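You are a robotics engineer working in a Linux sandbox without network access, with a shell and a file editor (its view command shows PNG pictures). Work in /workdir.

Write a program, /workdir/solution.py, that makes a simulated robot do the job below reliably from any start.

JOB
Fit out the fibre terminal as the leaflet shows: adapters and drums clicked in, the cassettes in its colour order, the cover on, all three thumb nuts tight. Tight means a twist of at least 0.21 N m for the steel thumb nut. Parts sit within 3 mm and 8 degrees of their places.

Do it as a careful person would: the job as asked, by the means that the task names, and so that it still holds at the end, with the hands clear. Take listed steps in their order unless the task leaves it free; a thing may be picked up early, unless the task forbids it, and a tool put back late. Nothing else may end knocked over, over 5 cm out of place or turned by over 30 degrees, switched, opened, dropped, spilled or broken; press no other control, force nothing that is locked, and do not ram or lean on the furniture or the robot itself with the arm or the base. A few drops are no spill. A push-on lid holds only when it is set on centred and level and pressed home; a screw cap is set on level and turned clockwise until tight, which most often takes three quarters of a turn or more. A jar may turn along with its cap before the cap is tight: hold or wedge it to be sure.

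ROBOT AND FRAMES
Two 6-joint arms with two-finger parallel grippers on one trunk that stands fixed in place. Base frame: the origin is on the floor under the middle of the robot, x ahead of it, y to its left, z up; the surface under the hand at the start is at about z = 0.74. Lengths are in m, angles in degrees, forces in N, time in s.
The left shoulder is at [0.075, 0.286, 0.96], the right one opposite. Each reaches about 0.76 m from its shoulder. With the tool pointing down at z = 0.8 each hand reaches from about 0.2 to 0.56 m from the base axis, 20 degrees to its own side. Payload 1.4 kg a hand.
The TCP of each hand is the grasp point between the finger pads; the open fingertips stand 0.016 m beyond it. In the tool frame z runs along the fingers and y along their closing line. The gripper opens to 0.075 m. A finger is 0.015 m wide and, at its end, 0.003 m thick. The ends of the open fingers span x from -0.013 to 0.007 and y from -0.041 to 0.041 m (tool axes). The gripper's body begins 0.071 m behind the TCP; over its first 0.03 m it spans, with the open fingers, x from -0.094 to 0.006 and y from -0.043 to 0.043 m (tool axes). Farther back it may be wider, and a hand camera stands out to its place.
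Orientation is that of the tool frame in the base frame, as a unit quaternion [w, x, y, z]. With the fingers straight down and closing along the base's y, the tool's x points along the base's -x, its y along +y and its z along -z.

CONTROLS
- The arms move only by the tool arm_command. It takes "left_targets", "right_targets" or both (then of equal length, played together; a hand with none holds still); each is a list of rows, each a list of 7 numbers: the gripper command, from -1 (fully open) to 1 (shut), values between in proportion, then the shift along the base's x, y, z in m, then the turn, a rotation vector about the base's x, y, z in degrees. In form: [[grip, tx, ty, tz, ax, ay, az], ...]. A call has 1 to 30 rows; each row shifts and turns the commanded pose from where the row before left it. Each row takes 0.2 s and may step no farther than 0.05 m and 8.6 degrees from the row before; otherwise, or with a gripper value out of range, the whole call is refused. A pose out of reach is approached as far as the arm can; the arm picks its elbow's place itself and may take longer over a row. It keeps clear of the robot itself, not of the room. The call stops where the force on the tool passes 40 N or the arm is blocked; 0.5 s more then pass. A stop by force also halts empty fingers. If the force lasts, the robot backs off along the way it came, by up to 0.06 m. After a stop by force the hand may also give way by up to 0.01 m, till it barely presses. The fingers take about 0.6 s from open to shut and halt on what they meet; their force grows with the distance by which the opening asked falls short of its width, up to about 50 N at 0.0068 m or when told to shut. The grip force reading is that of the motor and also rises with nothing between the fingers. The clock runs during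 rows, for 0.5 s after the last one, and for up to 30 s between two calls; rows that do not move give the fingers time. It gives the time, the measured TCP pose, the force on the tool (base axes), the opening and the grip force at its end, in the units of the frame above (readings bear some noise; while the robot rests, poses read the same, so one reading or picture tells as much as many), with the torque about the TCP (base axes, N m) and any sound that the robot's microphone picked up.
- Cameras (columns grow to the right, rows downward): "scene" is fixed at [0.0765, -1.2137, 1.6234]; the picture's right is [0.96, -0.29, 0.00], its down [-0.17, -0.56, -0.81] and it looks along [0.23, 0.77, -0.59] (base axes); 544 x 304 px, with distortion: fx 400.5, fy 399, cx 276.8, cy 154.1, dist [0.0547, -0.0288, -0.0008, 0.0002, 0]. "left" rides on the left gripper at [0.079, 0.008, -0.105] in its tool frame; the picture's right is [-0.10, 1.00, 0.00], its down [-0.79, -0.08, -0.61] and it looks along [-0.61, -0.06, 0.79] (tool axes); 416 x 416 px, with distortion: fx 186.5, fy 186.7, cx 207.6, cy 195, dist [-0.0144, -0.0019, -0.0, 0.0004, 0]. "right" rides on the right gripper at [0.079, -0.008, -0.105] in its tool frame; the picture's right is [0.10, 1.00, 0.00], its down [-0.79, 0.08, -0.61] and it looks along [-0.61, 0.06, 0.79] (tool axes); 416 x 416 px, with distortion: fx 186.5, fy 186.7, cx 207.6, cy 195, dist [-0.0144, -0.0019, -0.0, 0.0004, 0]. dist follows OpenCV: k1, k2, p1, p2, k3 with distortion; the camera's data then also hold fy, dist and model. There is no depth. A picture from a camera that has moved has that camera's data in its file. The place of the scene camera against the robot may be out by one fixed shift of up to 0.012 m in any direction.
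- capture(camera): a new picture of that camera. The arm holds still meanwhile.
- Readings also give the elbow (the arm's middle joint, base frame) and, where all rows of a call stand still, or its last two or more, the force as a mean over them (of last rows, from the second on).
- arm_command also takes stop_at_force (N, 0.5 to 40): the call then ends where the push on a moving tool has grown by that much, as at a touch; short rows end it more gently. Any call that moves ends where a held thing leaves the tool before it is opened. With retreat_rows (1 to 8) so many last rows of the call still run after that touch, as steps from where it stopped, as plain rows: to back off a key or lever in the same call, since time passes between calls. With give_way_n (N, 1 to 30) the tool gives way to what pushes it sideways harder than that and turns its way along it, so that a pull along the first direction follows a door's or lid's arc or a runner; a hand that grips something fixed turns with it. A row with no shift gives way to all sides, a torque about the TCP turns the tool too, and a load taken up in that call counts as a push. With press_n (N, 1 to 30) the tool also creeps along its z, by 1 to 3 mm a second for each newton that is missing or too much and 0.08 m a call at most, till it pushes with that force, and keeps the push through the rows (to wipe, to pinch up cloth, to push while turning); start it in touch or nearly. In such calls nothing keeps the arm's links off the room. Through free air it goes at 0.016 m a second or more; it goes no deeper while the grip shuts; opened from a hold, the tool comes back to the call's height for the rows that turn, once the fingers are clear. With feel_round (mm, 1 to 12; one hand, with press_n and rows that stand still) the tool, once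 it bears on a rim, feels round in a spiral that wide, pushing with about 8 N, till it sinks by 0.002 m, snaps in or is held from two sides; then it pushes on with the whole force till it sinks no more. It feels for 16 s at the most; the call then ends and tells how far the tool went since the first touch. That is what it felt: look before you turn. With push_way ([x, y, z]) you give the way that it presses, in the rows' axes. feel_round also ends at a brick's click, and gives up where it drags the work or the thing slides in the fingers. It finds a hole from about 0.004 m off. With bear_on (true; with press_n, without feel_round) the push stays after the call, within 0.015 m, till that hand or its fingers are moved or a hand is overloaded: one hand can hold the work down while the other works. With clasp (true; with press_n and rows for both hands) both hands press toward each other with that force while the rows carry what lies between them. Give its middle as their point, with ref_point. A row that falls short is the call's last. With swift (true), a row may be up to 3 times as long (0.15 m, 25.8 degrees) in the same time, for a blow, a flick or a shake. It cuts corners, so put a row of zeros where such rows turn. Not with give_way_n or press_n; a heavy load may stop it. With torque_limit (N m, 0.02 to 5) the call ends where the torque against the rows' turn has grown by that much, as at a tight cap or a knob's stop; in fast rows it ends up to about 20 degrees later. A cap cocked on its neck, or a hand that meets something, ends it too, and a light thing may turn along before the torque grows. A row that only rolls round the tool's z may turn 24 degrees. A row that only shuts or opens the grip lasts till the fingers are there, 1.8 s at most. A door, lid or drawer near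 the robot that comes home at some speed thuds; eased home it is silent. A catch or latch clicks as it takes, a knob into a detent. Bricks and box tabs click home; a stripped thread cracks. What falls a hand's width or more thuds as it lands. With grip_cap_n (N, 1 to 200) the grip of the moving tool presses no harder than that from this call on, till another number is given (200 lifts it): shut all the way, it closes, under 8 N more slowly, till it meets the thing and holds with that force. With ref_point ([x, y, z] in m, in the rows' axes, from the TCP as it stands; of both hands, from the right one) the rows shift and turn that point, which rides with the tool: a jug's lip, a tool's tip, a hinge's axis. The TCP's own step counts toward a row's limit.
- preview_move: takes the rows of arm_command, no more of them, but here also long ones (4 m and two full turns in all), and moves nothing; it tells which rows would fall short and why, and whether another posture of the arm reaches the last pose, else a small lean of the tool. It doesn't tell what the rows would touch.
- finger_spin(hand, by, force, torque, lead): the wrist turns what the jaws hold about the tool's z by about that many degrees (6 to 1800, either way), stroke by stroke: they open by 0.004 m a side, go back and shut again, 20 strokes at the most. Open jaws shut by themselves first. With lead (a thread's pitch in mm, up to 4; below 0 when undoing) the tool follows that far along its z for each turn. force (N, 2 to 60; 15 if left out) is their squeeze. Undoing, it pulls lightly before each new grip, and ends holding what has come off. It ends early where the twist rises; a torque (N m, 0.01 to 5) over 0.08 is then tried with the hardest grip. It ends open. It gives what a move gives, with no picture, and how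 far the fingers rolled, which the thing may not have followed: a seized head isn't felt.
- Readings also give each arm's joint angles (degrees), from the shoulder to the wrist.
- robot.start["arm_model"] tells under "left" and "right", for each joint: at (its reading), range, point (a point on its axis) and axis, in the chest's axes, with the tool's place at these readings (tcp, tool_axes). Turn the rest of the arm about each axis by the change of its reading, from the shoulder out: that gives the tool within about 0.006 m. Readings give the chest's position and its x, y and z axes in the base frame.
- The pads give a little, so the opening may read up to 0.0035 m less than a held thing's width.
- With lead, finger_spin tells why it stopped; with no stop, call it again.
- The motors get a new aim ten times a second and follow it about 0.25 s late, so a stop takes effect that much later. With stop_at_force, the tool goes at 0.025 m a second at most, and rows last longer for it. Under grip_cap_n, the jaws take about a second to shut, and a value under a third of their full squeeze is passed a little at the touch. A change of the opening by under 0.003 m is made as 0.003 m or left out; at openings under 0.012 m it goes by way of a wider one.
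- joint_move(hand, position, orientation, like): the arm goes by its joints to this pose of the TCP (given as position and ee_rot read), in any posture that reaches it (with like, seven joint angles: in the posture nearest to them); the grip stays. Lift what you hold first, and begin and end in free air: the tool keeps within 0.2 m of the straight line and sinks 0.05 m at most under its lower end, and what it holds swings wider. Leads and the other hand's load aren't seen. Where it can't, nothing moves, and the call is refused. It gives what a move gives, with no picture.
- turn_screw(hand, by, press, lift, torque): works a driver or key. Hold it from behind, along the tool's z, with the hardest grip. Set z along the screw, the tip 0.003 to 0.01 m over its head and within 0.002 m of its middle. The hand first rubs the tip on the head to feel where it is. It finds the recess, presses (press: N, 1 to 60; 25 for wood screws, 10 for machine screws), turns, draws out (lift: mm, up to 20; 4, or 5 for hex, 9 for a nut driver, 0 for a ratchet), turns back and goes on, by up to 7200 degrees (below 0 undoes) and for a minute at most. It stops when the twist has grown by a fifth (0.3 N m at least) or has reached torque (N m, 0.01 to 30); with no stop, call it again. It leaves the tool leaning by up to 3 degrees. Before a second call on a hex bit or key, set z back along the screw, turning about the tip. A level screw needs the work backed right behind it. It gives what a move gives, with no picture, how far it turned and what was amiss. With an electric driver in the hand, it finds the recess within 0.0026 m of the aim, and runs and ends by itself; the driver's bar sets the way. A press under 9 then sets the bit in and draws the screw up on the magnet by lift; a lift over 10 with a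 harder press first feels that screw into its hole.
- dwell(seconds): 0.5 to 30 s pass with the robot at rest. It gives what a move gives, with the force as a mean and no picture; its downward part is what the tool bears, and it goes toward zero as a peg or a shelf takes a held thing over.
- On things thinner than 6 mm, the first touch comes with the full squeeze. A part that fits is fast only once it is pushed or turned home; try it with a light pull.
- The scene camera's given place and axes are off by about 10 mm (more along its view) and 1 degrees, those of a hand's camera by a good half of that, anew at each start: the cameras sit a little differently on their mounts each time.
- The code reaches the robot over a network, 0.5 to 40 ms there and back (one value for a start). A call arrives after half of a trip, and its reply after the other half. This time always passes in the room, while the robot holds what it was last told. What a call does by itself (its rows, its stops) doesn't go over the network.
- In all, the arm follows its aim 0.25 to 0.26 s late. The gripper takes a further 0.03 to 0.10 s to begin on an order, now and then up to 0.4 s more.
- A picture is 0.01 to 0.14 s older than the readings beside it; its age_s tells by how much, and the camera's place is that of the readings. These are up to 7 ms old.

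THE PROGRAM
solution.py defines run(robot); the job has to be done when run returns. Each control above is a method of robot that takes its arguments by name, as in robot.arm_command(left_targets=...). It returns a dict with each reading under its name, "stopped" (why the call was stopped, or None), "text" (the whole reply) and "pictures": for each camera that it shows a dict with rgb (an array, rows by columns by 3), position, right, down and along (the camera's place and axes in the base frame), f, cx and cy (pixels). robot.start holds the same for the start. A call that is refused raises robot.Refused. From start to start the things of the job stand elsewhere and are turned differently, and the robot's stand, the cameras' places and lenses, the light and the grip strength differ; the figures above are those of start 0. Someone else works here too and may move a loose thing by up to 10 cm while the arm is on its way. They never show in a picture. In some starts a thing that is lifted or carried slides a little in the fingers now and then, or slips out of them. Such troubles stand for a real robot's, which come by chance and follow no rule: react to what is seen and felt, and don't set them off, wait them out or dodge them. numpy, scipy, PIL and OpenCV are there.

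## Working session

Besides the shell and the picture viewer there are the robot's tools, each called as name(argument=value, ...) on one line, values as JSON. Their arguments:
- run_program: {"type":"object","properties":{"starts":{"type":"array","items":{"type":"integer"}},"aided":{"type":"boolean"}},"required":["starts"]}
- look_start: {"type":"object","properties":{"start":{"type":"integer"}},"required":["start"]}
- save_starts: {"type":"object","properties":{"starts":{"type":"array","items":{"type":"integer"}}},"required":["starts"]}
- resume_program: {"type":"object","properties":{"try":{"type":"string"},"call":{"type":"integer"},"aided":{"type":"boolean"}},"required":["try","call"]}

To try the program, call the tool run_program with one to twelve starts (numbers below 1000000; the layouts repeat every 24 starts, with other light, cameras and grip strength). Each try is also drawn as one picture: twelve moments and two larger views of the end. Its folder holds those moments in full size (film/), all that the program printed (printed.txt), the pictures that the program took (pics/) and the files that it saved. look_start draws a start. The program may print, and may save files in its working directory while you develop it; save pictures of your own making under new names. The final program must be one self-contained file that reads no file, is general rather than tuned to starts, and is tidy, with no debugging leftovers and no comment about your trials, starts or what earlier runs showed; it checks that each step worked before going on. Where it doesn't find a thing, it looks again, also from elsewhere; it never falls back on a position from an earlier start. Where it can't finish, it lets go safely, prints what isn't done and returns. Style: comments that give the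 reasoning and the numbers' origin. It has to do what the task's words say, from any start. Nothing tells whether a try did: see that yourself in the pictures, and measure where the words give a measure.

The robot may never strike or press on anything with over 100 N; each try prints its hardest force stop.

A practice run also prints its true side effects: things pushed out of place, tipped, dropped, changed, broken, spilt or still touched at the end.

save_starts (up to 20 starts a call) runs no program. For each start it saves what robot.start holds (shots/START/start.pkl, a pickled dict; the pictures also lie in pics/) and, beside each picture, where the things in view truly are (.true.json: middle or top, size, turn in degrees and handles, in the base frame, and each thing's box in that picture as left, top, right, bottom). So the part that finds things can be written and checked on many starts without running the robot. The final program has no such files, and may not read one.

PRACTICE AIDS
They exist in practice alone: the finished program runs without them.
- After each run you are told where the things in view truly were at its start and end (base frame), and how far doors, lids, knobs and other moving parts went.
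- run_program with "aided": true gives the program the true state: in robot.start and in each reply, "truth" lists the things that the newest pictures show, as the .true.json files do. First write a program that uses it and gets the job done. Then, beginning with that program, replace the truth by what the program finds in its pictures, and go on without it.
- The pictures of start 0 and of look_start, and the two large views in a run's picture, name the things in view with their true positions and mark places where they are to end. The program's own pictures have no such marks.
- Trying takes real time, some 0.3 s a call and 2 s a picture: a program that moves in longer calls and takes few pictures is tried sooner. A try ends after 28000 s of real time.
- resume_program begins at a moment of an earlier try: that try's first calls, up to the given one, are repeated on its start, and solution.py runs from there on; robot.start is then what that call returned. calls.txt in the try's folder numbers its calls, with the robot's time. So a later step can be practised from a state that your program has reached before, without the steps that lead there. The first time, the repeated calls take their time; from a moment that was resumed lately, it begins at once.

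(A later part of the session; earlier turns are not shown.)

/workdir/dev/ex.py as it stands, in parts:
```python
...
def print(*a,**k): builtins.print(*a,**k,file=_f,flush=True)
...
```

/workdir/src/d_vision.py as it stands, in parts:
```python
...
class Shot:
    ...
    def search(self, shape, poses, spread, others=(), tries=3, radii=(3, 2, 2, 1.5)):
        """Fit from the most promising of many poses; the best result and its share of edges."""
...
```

```bash
cd /workdir/dev; cat > st3.py <<'E'
import glob,re,sys,collections,numpy as np
H=collections.defaultdict(list)
for f in sorted(sum((glob.glob(f'/workdir/runs/{r}_*/log.txt') for r in sys.argv[1:]),[])):
    k=None
    for l in open(f):
        m=re.search(r'PLAN fit (.*?) (left|right) -?\d',l)
        if m: k=re.sub(r' \d','',m[1]).split()[-1]
        m=re.search(r'(landed|wiggled) \[(.*?)\]',l)
        if m and '312' not in f: H[k].append(float(m[2].split()[2]))
for k,v in H.items():
    c=collections.Counter(np.floor(v).astype(int)); print(k,' '.join(f'{a}:{c[a]}' for a in sorted(c)))
E
python st3.py 022 024; cat st.py st2.py | head -60; python st.py 024
```

```text
adapter -2:3 -1:7 0:46 1:48 2:35 3:8 4:6 5:70 6:73 7:38 8:25 9:2
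splitter -2:1 -1:7 0:9 1:3 2:1 4:1 5:7 6:4 7:2 8:1
cassette 0:1 1:1 2:4 4:4 5:2 6:2 7:3 8:2 9:3 10:3 11:2 12:1 13:3 14:3 15:10 16:19 17:1 18:1 19:2 20:3 21:4 22:1 23:2 24:7 25:12 26:5 27:4 28:1 29:2 31:4 32:5 33:9 34:6 35:1 41:3 42:2 43:6 44:1
nut 3:1 4:6 5:17 6:18 7:15 8:2 9:1 10:2 11:1
capsule -3:1 -2:2 -1:7 0:6 1:3 7:2 8:3 9:2
drum 2:2 3:5 4:5 5:6 6:4 7:4 8:11 9:7 10:2 11:1 12:10 13:11 14:22 15:28 16:6 17:6 18:1 19:3 20:1 21:1 22:4 23:1 24:5 25:11 26:8 27:6 28:1
grommet 5:2 6:1 7:1 8:2 9:3 10:5 11:9 12:8 13:8 14:6 15:5 16:1 18:3 19:7 20:23 21:42 22:29 23:3
cover 0:3 1:4 2:3 3:4 4:3 9:4 10:14 11:4
"landings per fit by kind and tilt: python st.py 022"
import sys,glob,re,collections
R=collections.defaultdict(list)
for f in sorted(sum((glob.glob(f'/workdir/runs/{r}_*/log.txt') for r in sys.argv[1:]),[])):
    cur=None
    for l in open(f):
        m=re.search(r'PLAN fit (.*) (left|right) (-?\d+) ',l)
        if m: k=m[1]; k=next(x for x in('nut','adapter','cassette','drum','grommet','splitter','capsule','cover') if x in k); cur=[k,int(m[3]),0]
        elif cur and 'landed' in l: cur[2]+=1
        elif cur and ('INSPECT' in l or 'stroke' in l and cur[2]): R[cur[0],cur[1]].append(str(cur[2])); cur=None
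        elif cur and 'TROUBLE' in l:
            if cur[2]: R[cur[0],cur[1]].append(f'F{cur[2]}')
            cur=None
for k in sorted({k for k,t in R}): print(k,' | '.join(f'{t}: '+','.join(f'{a}x{b}' for a,b in sorted(collections.Counter(R[k,t]).items())) for kk,t in sorted(R) if kk==k))
"in-hand error (estimate - truth) at the first landing, by kind and tilt"
import sys,glob,re,collections,numpy as np
np.set_printoptions(precision=1,suppress=True)
R=collections.defaultdict(list); S=collections.defaultdict(list)
num=lambda s:np.array(re.findall(r'-?\d+\.?\d*',s),float)
for f in sorted(sum((glob.glob(f'/workdir/runs/{r}_*/log.txt') for r in sys.argv[1:]),[])):
    cur=None
    for l in open(f):
        m=re.search(r'PLAN fit (.*) (left|right) (-?\d+) ',l)
        if m: k=m[1]; k=next(x for x in('nut','adapter','cassette','drum','grommet','splitter','capsule','cover') if x in k); cur=(k,'<=16' if int(m[3])<=16 else '22' if int(m[3])==22 else '>=28'); last=None
        elif cur and ' truly ' in l: last=num(l.split('truly')[1])
        elif cur and 'landed' in l:
            if last is not None: R[cur].append(np.r_[last[:3],num(l.split('landed')[1])[2]-num(l.split('depth')[1])[0]])
            cur=None
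        m=re.search(r'refind (.*) \[(.*)\] (.*)',l)
        if m: S[m[1].split()[-1]].append(float(m[3]))
for k in sorted(R): a=np.array(R[k]); print(k,len(a),np.median(a,0),a.std(0))
for k in S: print(k,len(S[k]),np.histogram(S[k],[-9,.4,.5,.55,.6,.65,.7,.8,9])[0])
adapter 8: 1x34,2x2,F6x6 | 16: 1x4 | 22: 1x5 | 28: 1x2,2x2
capsule 8: 1x5 | 16: 1x2 | 22: 2x1 | 35: 1x1
cassette 8: 1x5 | 16: 1x2 | 22: 1x5 | 28: 1x7,2x1 | 35: 1x10,2x6,F1x1
cover -8: 1x1,F1x1 | 0: 1x1 | 8: 1x2 | 22: 3x1,F2x1 | 28: 1x1,2x1 | 35: 1x1
drum 8: 1x2 | 16: 1x10,3x1 | 22: 1x2,2x2,F6x1
grommet -8: 1x1 | 8: 1x19 | 16: 5x1 | 28: 2x1,3x1,4x1
nut 8: 1x12,2x2,3x2 | 16: 1x7,3x2
splitter 16: 1x1 | 22: 1x2 | 28: 1x4 | 35: 1x2
```

```bash
cd /workdir/dev; W=125 ./lg 024_start303 690 1010 "PLAN|TROUBLE|cannot|truly|took|grip |INSPECT|refind" | head -60; W=125 ./lg 024_start305 740 850 "PLAN|TROUBLE|cannot|truly|took|grip |INSPECT"
```

```text
[696s c473 p97] refind blue cassette [1.1 0.6 0 0 0 0] 0.81
[701s c477 p97] took blue cassette error 0.21 55.0 [-0.2 0 0.8 0 0.3 0]
[703s c480 p98] grip blue cassette 55.0 [0.1 0 -1.3 0 -0.6 -0.1] 0.73 0.73 => [-0.5 0 -0.7 0 -0.4 0]
[707s c483 p99] grip blue cassette 55.0 [0.1 0 0 0 0.1 0] 0.75 0.75 => [0 0 0 0 0.1 0]
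[707s c483 p99] truly blue cassette [0 0.5 -0.8] tilt 1 est 0.83
[711s c488 p100] grip blue cassette 55.0 [0 0 0.1 0 -0.1 -0.1] 0.76 0.76 => [0 0 0 0 -0.1 0]
[711s c488 p100] truly blue cassette [-0.7 0.6 -0.4] tilt 1 est 0.64
[716s c494 p101] grip blue cassette 55.0 [0.1 0 0.5 -0.1 -0.8 -0.1] 0.73 0.73 => [0 0 0.2 0 -0.5 0]
[716s c494 p101] truly blue cassette [0.8 0 -0.4] tilt 1 est 0.49
[725s c502 p102] INSPECT blue cassette [0.3 -0.1 -0.4 0.3 0.1 0] 0.78
[725s c502 p102] PLAN fit orange cassette left 35 3.48 6.15
[735s c506 p103] refind orange cassette [-5.8 2.3 0 0 0 -0.8] 0.83
[743s c510 p104] refind orange cassette [-3.4 -0.1 0 0 0 -0.4] 0.8
[748s c515 p104] took orange cassette error -1.53 55.0 [1.8 0 1 0 -0.3 0]
[750s c518 p105] grip orange cassette 55.0 [6.2 0.2 -1.6 0.2 -0.3 -0.5] 0.77 0.77 => [3.5 0.2 -0.5 0 -0.2 -0.1]
[752s c519 p105] TROUBLE the left arm: stopped in row 6 (left hand): the held thing left the tool; the commanded pose is now 
[752s c519 p105] TROUBLE the orange cassette has left the fingers
[759s c524 p106] PLAN fit orange cassette left 35 4.38 7.05
[765s c527 p107] refind orange cassette [-5.2 0.7 0 0 0 -0.2] 0.81
[773s c531 p108] refind orange cassette [-3.2 -0.1 0 0 0 -0.1] 0.83
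[778s c535 p108] took orange cassette error -1.78 55.0 [1.8 0 0.8 0 -0.3 0]
[780s c538 p109] grip orange cassette 55.0 [6.5 0.2 -1.2 0.1 -0.3 -0.3] 0.72 0.73 => [3.8 0.2 -0.2 0 -0.2 -0.1]
[787s c541 p110] grip orange cassette 55.0 [0.1 0 -0.1 0 0 0] 0.77 0.77 => [0 0 0 0 0 0]
[787s c541 p110] truly orange cassette [3.6 1 0.2] tilt 1 est 0.85
[787s c541 p110] cannot 25.63 -4.67
[787s c541 p110] TROUBLE the orange cassette cannot be fitted as it is held
[792s c544 p111] grip orange cassette 55.0 [0.1 0 0.1 0 -0.3 0.1] 0.8 0.81 => [0 0 0.1 0 -0.2 0]
[798s c551 p112] refind orange cassette [-0.3 0.6 0 0 0 -0.4] 0.87
[798s c551 p112] PLAN fit orange cassette left 35 4.35 7.32
[802s c554 p113] refind orange cassette [0.2 0.1 0 0 0 0] 0.88
[810s c558 p114] refind orange cassette [-1.6 -0.3 0 0 0 -0.1] 0.85
[814s c562 p114] took orange cassette error -2.43 55.0 [1.2 0 0.9 0 -0.4 0]
[816s c565 p115] grip orange cassette 55.0 [6.2 0.3 -1.2 0.2 -0.5 0.1] 0.78 0.78 => [3.6 0.2 -0.2 0 -0.4 0]
[821s c568 p116] grip orange cassette 55.0 [-0.1 0 -0.1 0 0.2 0.1] 0.78 0.78 => [0 0 0 0 0.1 0]
[821s c568 p116] truly orange cassette [2.9 0.2 0] tilt 0 est 0.45
[821s c568 p116] cannot 25.68 -3.98
[821s c568 p116] TROUBLE the orange cassette cannot be fitted as it is held
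[825s c571 p117] grip orange cassette 55.0 [0.1 0 -0.1 0 0 0] 0.79 0.79 => [0 0 0 0 0 0]
[831s c578 p118] refind orange cassette [-2 1.3 0 0 0 0.1] 0.85
[831s c578 p118] PLAN fit orange cassette left 35 3.89 6.48
[836s c581 p119] refind orange cassette [1.1 -0.4 0 0 0 -0.1] 0.9
[843s c585 p120] refind orange cassette [-1.7 -0.3 0 0 0 0] 0.84
[848s c589 p120] took orange cassette error -1.85 55.0 [0.6 0 1.1 0 -0.2 0]
[850s c592 p121] grip orange cassette 55.0 [5.8 0.3 -1.5 0.1 -0.6 -0.1] 0.76 0.78 => [3.3 0.3 -0.5 0 -0.4 0]
[855s c596 p122] grip orange cassette 55.0 [0.2 0 -0.3 0 0.3 -0.1] 0.78 0.78 => [0 0 -0.1 0 0.2 0]
[855s c596 p122] truly orange cassette [3.1 0.8 0.2] tilt 1 est 0.6
[855s c596 p122] cannot 25.21 -3.24
[855s c596 p122] TROUBLE the orange cassette cannot be fitted as it is held
[860s c599 p123] grip orange cassette 55.0 [0 0 0 0 0 0] 0.82 0.82 => [0 0 0 0 0 0]
[866s c606 p124] refind orange cassette [-1.3 0.3 0 0 0 -0.3] 0.84
[866s c606 p124] PLAN fit orange cassette left 35 3.55 6.48
[870s c609 p125] refind orange cassette [-0.6 0.7 0 0 0 0.1] 0.9
[877s c612 p126] refind orange cassette [-2.9 -0.1 0 0 0 0.2] 0.86
[883s c617 p126] took orange cassette error -2.73 55.0 [1.3 0 0.6 0 -0.4 0]
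[885s c620 p127] grip orange cassette 55.0 [7.5 0.2 -1.2 -0.1 -0.4 0] 0.77 0.77 => [4.5 0.3 -0.1 0 -0.3 0]
[889s c623 p128] grip orange cassette 55.0 [-0.3 0 0 -0.1 0.3 0] 0.76 0.77 => [0 0 -0.1 0 0.2 0]
[889s c623 p128] truly orange cassette [3.1 0.9 0.3] tilt 0 est 0.24
[889s c623 p128] cannot 26.33 -4.9
[889s c623 p128] TROUBLE the orange cassette cannot be fitted as it is held
[897s c626 p129] grip orange cassette 55.0 [0.1 0 -0.1 -0.1 0.1 -0.1] 0.79 0.79 => [0 0 -0.1 0 0.1 0]
[746s c497 p96] took green cassette error -1.59 55.5 [1.3 0 1 0 0.2 0]
[748s c500 p97] grip green cassette 55.5 [4.5 0.3 -1.5 0.1 0.2 1.2] 0.72 0.71 => [3.1 0.2 -0.2 0 0.1 0.3]
[757s c504 p98] grip green cassette 55.5 [0.4 0 -0.4 0 -0.1 -0.1] 0.77 0.77 => [0 0 0 0 -0.1 0]
[763s c511 p99] PLAN fit orange cassette left 35 4.66 6.1
[784s c521 p101] took orange cassette error -2.55 55.1 [1 0 0.5 0 0.2 0]
[786s c524 p102] grip orange cassette 55.1 [6.7 0.3 -1.4 0.3 -0.3 -0.5] 0.8 0.8 => [3.9 0.2 -0.3 0 -0.2 -0.2]
[791s c527 p103] grip orange cassette 55.1 [-0.2 0 0 0.1 0.2 0] 0.8 0.8 => [0 0 0 0 0.1 0]
[791s c527 p103] truly orange cassette [2.3 0.1 0.6] tilt 0 est 0.19
[791s c527 p103] cannot 23.74 -4.49
[791s c527 p103] TROUBLE the orange cassette cannot be fitted as it is held
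[796s c530 p104] grip orange cassette 55.1 [-0.1 0 -0.1 0.1 0.2 0] 0.83 0.83 => [0 0 -0.1 0 0.1 0]
[802s c537 p105] PLAN fit orange cassette right 28 3.63 4.01
[826s c549 p107] took orange cassette error 0.52 55.1 [-0.4 0 0.4 0 0.1 0]
[827s c552 p108] grip orange cassette 55.1 [-1.4 0 -1.4 0.1 -0.4 0.1] 0.74 0.75 => [-1.6 0 -1 0 -0.3 0]
[832s c556 p109] grip orange cassette 55.1 [0.3 -0.1 -0.2 0 0 0] 0.77 0.77 => [0 0 0 0 0 0]
[832s c556 p109] truly orange cassette [-0.1 0.5 -0.1] tilt 0 est 0.16
[836s c561 p110] grip orange cassette 55.1 [0.1 0 0.1 0.1 -0.3 0.1] 0.8 0.8 => [0 0 0.1 0 -0.2 0]
[836s c561 p110] truly orange cassette [0.4 0.5 -0.1] tilt 0 est 0.07
[841s c566 p111] grip orange cassette 55.1 [0.1 0 0 0.1 0 0.1] 0.76 0.76 => [0 0 0 0 0 0]
[841s c566 p111] truly orange cassette [-1 -0.1 -0.8] tilt 1 est 0.49
[850s c574 p112] INSPECT orange cassette [-0.2 -0.2 0.2 0.1 -0.7 -0.1] 0.74
[850s c574 p112] PLAN fit green cassette left 35 3.44 5.2
```

```bash
cd /workdir/dev; W=125 ./lg 024_start310 1400 1500 "PLAN|TROUBLE|cannot|truly|took|grip |INSPECT|landed|wiggled|push|inside|stopped|HEARD"; W=125 ./lg 024_start308 1410 1620 "PLAN|TROUBLE|cannot|truly|took|grip |INSPECT|landed|inside|stopped|HEARD"
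```

```text
[1402s c892 p170] grip drum 31.5 [6.3 0 -2.2 0.1 0.7 0] 0.67 0.66 => [2.4 0.1 0.4 0 0.1 0]
[1406s c895 p171] grip drum 31.5 [-1.8 0 1.4 0 1.3 0] 0.68 0.69 => [0 0 0 0 0.1 0]
[1412s c901 p172] grip drum 31.5 [-1.4 0.1 1.1 0.1 -0.5 0.1] 0.64 0.65 => [0 0 0 0 -0.1 0]
[1416s c905 p172] landed [1 -0.6 16.5 -0.4 -0.4 -0.1] depth 15.4
[1420s c906 p172] wiggled [1.5 -1.3 16.4 -0.2 -0.5 -0.1]
[1423s c907 p172] wiggled [3.2 -3.5 15.9 -0.6 -0.8 0]
[1426s c908 p172] wiggled [5.7 -11.9 16.1 -2.2 -1.9 -0.1]
[1429s c912 p173] grip drum 31.5 [-1.3 0 1.3 0 1.9 0] 0.71 0.7 => [0 0 0.2 0 0.2 0]
[1434s c916 p173] landed [0.8 -1.5 15.5 -0.3 -0.2 0.1] depth 15.4
[1437s c917 p173] wiggled [1 -1.5 16.1 -0.6 -0.3 -0.1]
[1440s c918 p173] wiggled [3.3 -0.8 15.7 -0.3 -0.4 -0.1]
[1443s c919 p173] wiggled [7.6 -4.8 15.4 -1.1 -1.1 0.2]
[1446s c923 p174] grip drum 31.5 [-1 0.1 1.4 0 4.6 0.1] 0.68 0.69 => [0.1 0 0.3 0 0.5 0]
[1451s c927 p174] landed [-2.2 0 9.6 -0.1 0.1 0.3] depth 15.4
[1452s c929 p175] grip drum 31.5 [-0.6 0.1 0.5 0 2.3 0.1] 0.73 0.66 => [0 0 0 0 0.3 0]
[1452s c929 p175] inside [-2.3 -0.1 9.4 -0.2 0.9 0.4]
[1456s c932 p175] push 15 [-1.9 1.6 1.9] [2.2 -2.6 15.5] 
[1458s c933 p175] push 21 [-3.3 1.8 0.5] [-1 2.2 20] heard: snap
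[1463s c939 p176] INSPECT left drum [0 -0.2 1.8 2.5 0.1 0] 0.66
[1463s c939 p176] PLAN stage drum left 49 [715 105 0 0 0] -> [389 75 45 0 0] 14.61
[1480s c955 p178] took drum error 0 30.9 [0.6 0 1.8 0 0.1 0]
[1482s c958 p179] TROUBLE the drum has left the fingers
[1498s c971 p182] TROUBLE the drum is out of reach
[1411s c946 p174] INSPECT left drum [0 -0.3 1.5 1.9 0 0] 0.73
[1411s c946 p174] PLAN fit right drum left 22 1.42 1.84
[1427s c961 p176] took drum error -0.45 31.3 [-1.8 0 -4.7 0 -0.3 0]
[1429s c964 p177] grip drum 31.3 [2.6 0.2 1 0.2 -0.5 0] 0.79 0.79 => [2.4 0.1 0.9 0 -0.1 0]
[1434s c967 p178] grip drum 31.3 [-0.1 -0.2 0 -0.1 0 0] 0.75 0.75 => [0 0 0 0 0 0]
[1439s c973 p179] grip drum 31.3 [5.8 0.1 13.1 0 29.1 0] 0.69 0.76 => [2.1 0.1 15.2 0 27.6 0]
[1439s c973 p179] truly drum [4.7 0.4 14.7] tilt 0 est 27.84
[1444s c977 p179] landed [5.5 -3.9 26.3 -1.8 -3.1 0.5] depth 15.4
[1460s c988 p180] grip drum 31.5 [-12.5 0 -6.5 0.1 16.4 -0.3] 0.41 0.68 => [-3.4 -0.3 -12.2 0 15.6 0]
[1460s c988 p180] truly drum [6.7 0.2 0.4] tilt 14 est 12.13
[1466s c992 p180] landed [-4.4 -1.6 9.9 -0.6 0.5 -0.7] depth 15.4
[1470s c995 p181] truly drum [5.7 1.5 -0.6] tilt 25 est 1.62
[1470s c995 p181] inside [-9.5 -1.1 8.2 -1.1 1.2 -3]
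[1473s c999 p182] truly drum [7.2 -0.2 -1.1] tilt 25 est 0.96
[1477s c1003 p182] landed [2.4 -1.6 17.4 -0.7 -0.8 -0.1] depth 15.4
[1490s c1010 p183] truly drum [6 -0.9 -1.1] tilt 22 est 0.37
[1494s c1014 p183] landed [1.5 0.4 17.2 -0.2 -0.3 -0.2] depth 15.4
[1506s c1021 p184] truly drum [6.8 -1.6 -1.9] tilt 22 est 0.91
[1510s c1024 p184] landed [-1.6 1.6 16.4 -0.1 -0.3 0.1] depth 15.4
[1522s c1032 p185] grip drum 31.6 [-2.9 -0.2 -2.2 -0.1 -6 0.4] 0.33 0.55 => [-0.9 -0.1 -3.5 0 -5.7 0]
[1522s c1032 p185] truly drum [3.4 -0.5 -5] tilt 21 est 5.83
[1527s c1036 p185] landed [-1 1.3 12.1 0.7 0.6 -0.4] depth 15.4
[1537s c1039 p185] TROUBLE the right drum does not enter its guides
[1542s c1043 p186] grip drum 31.5 [0.8 0.2 0.7 0 -1.7 0] 0.63 0.61 => [0.1 0 0.5 0 -0.2 0]
[1549s c1051 p187] PLAN fit right drum left 22 1.54 5.19
[1565s c1065 p189] took drum error -1.51 31.3 [-1.3 0 -1.7 0 -0.4 0]
[1566s c1068 p190] grip drum 31.3 [3.3 0.2 -0.7 0 0.1 0] 0.79 0.79 => [1.5 0.1 0.4 0 0 0]
[1571s c1071 p191] grip drum 31.3 [0.3 -0.1 -0.4 0 -1.3 0] 0.76 0.75 => [0 0 -0.1 0 -0.1 0]
[1576s c1077 p192] grip drum 31.3 [-0.5 0.1 0.3 0.1 -1 0] 0.75 0.75 => [0 0 0 0 -0.1 0]
[1580s c1080 p192] landed [1 -0.3 14.3 -0.1 -0.1 -0.3] depth 15.4
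[1592s c1087 p193] grip drum 31.2 [-0.5 0.1 0.9 0.1 4.8 0] 0.69 0.69 => [0 0 0.2 0 0.6 0]
[1592s c1087 p193] truly drum [2.5 0 0.9] tilt 6 est 0.41
[1596s c1091 p193] landed [-1.9 -0.3 12.8 0.2 0.7 0.1] depth 15.4
[1600s c1094 p194] grip drum 31.3 [-0.1 0.1 0.3 0.1 3.5 0] 0.8 0.79 => [0 0 0.1 0 0.4 0]
[1600s c1094 p194] truly drum [1.6 -0.7 1] tilt 6 est 1.87
[1600s c1094 p194] inside [-1.2 -0.3 5.9 0.3 1.8 0.6]
[1610s c1103 p195] INSPECT right drum [-0.2 -0.1 0.9 1 -1.4 0] 0.75
[1610s c1103 p195] PLAN fit grommet 1 left 8 0.05 0.24
```

```bash
cd /workdir; wc -l src/*; cat src/a_base.py
```

```text
   193 src/a_base.py
   113 src/b_shapes.py
   263 src/c_parts.py
   480 src/d_vision.py
   237 src/e_arm.py
   441 src/f_bench.py
   556 src/g_hands.py
   606 src/h_plan.py
  2889 total
"""Fit out the fibre terminal in the order of its leaflet.

The arms are soft and their readings are several degrees off, so every part is
measured with a hand camera against the fingers and against the housing, by
fitting the edges of a small solid model. The last millimetre is left to the
arm's own give. Where a seat or a part is out of comfortable reach, the
housing or the part is first slid or passed to a better place.

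Lengths are in mm and angles in radians unless a name or a table says degrees.
Axes are those of the robot's base, with z counted from the table top.
"""
import contextlib
import functools
import itertools
from collections import defaultdict, namedtuple

import cv2
import numpy as np
from scipy.optimize import least_squares
from scipy.sparse import csgraph, csr_matrix
from scipy.spatial.transform import Rotation

TABLE = np.array([0.0, 0.0, 740.0])  # the table top in the base frame
DEG = np.pi / 180
UP = np.array([0.0, 0.0, 1.0])


class Trouble(Exception):
    """A step did not work out; the caller may look again and retry."""


class Stopped(Trouble):
    """The robot has ended a move early."""


# ---------------------------------------------------------------- geometry

def rot(axis, angle):
    """Turn about x, y or z (0, 1, 2); angle may be an array."""
    angle = np.asarray(angle, float)
    i, j = (axis + 1) % 3, (axis + 2) % 3
    R = np.zeros(angle.shape + (3, 3))
    R[..., axis, axis] = 1
    R[..., i, i] = R[..., j, j] = np.cos(angle)
    R[..., j, i] = np.sin(angle)
    R[..., i, j] = -np.sin(angle)
    return R


def rot_by(vector):
    return cv2.Rodrigues(np.asarray(vector, float))[0]


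def rot_vector(R):
    return Rotation.from_matrix(R).as_rotvec()


def frame(p=(0, 0, 0), R=np.eye(3)):
    """Pose matrix, or a stack of them."""
    p = np.asarray(p, float)
    T = np.zeros(np.broadcast_shapes(p.shape[:-1], R.shape[:-2]) + (4, 4))
    T[..., :3, :3], T[..., :3, 3], T[..., 3, 3] = R, p, 1
    return T


def flat(x, y, yaw=0.0, z=0.0):
    """Pose of an upright thing."""
    return frame(np.stack(np.broadcast_arrays(x, y, z), -1), rot(2, yaw))


def yaw_of(T):
    return np.arctan2(T[..., 1, 0], T[..., 0, 0])


def levelled(T, z=0.0):
    return flat(T[0, 3], T[1, 3], yaw_of(T), z)


def inverse(T):
    R = np.swapaxes(T[..., :3, :3], -1, -2)
    return frame(-(R @ T[..., :3, 3:])[..., 0], R)


def apply(T, points):
    """Carry points by a pose, or a list of points by each of many poses."""
    shift = T[:3, 3] if T.ndim == 2 else T[..., None, :3, 3]
    return np.asarray(points) @ np.swapaxes(T[..., :3, :3], -1, -2) + shift


def moved(T, shift):
    return frame(T[..., :3, 3] + shift, T[..., :3, :3])


def raised(T, height):
    return moved(T, height * UP)


def nudged(T, step):
    """T after a shift and a turn (six numbers) in its own axes."""
    return T @ frame(step[:3], rot_by(step[3:]))


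def step_to(A, B):
    """The step for which nudged(A, step) is B."""
    D = inverse(A) @ B
    return np.r_[D[:3, 3], rot_vector(D[:3, :3])]


def between(A, B, share):
    return nudged(A, share * step_to(A, B))


def apart(A, B):
    """Distance of two poses in plan view."""
    return np.hypot(A[..., 0, 3] - B[..., 0, 3], A[..., 1, 3] - B[..., 1, 3])


def wrapped(angle, period=2 * np.pi):
    return (angle + period / 2) % period - period / 2


def span(half, step):
    n = int(round(half / step))
    return np.arange(-n, n + 1) * step


def mesh(*axes):
    return [a.ravel() for a in np.meshgrid(*axes, indexing="ij")]


def around(pose, shifts, turns):
    """The pose shifted along x and y and turned about its vertical, in all combinations."""
    x, y, yaw = mesh(shifts, shifts, np.multiply(turns, DEG))
    return moved(flat(x, y, yaw) @ frame(R=pose[:3, :3]), pose[:3, 3])


def circle(count):
    """Level unit vectors all round."""
    return rot(2, np.arange(count) * 2 * np.pi / count)[..., 0]


# -------------------------------------------------------------- kinematics

# Link offsets and ranges of robot.start["arm_model"], restated with all joints
# at zero when the arm points straight up and with the right arm's senses.
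SHOULDERS = {"left": np.array([60.0, 300, 220]), "right": np.array([60.0, -300, 220])}
AXES = (2, 1, 1, 1, 0, 2)
LINKS = np.array([[0, 0, 0], [20, 0, 0], [0, 0, 264], [-60, 0, 245], [0, 0, 74], [0, 0, 0]])
WRIST_TO_TCP = np.array([44, 0, 166.3])
UPPER_ARM, FOREARM, STRAIGHT_ELBOW = 264, np.hypot(60, 245), np.arctan2(60, 245)
RANGES = np.array([[-148, 148], [-88, 118], [2, 175], [-88, 88], [-88, 88], [-118, 118]]) * DEG


def forward(shoulder, q):
    """Tool pose at joint angles q, and its Jacobian (shift rows, then turn rows)."""
    R, p, axes, pivots = np.eye(3), shoulder, [], []
    for angle, axis, link in zip(q, AXES, LINKS):
        p = p + R @ link
        axes.append(R[:, axis])
        pivots.append(p)
        R = R @ rot(axis, angle)
    p = p + R @ WRIST_TO_TCP
    return frame(p, R), np.vstack([np.cross(axes, p - np.array(pivots)).T, np.transpose(axes)])


def backward(shoulder, T, least_bend=0.0):
    """Joint angles (elbow up) for tool poses, and by how much the arm is too short.

    Out of reach, the wrist stays on the line from the shoulder to its place.
    """
    R = T[..., :3, :3]
    wrist = T[..., :3, 3] - R @ WRIST_TO_TCP - shoulder
    swing = np.arctan2(wrist[..., 1], wrist[..., 0])
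    M = rot(2, -swing) @ R
    pitch = np.arctan2(M[..., 0, 2], M[..., 2, 2]) % (2 * np.pi)
    out = np.hypot(wrist[..., 0], wrist[..., 1]) - LINKS[1, 0] - LINKS[4, 2] * np.sin(pitch)
    up = wrist[..., 2] - LINKS[4, 2] * np.cos(pitch)
    cosine = (out ** 2 + up ** 2 - UPPER_ARM ** 2 - FOREARM ** 2) / (2 * UPPER_ARM * FOREARM)
    bend = np.maximum(np.arccos(np.clip(cosine, -1, 1)), least_bend)
    lift = np.arctan2(out, up) - np.arctan2(FOREARM * np.sin(bend), UPPER_ARM + FOREARM * np.cos(bend))
    elbow = bend + STRAIGHT_ELBOW
    q = np.stack([swing, lift, elbow, pitch - lift - elbow, -np.arcsin(np.clip(M[..., 1, 2], -1, 1)),
                  np.arctan2(M[..., 1, 0], M[..., 1, 1])], -1)
    return q, np.hypot(out, up) - UPPER_ARM - FOREARM


def pointing(yaw, tilt, roll=0.0):
    """Tool axes with the fingers down, then tipped by tilt towards the heading yaw.

    Without roll the jaws close level and across that heading, and the camera is
    on the side that the fingers point away from.
    """
    return rot(2, yaw) @ rot(1, -np.asarray(tilt)) @ rot(2, roll) @ np.diag([-1.0, 1, -1])
```

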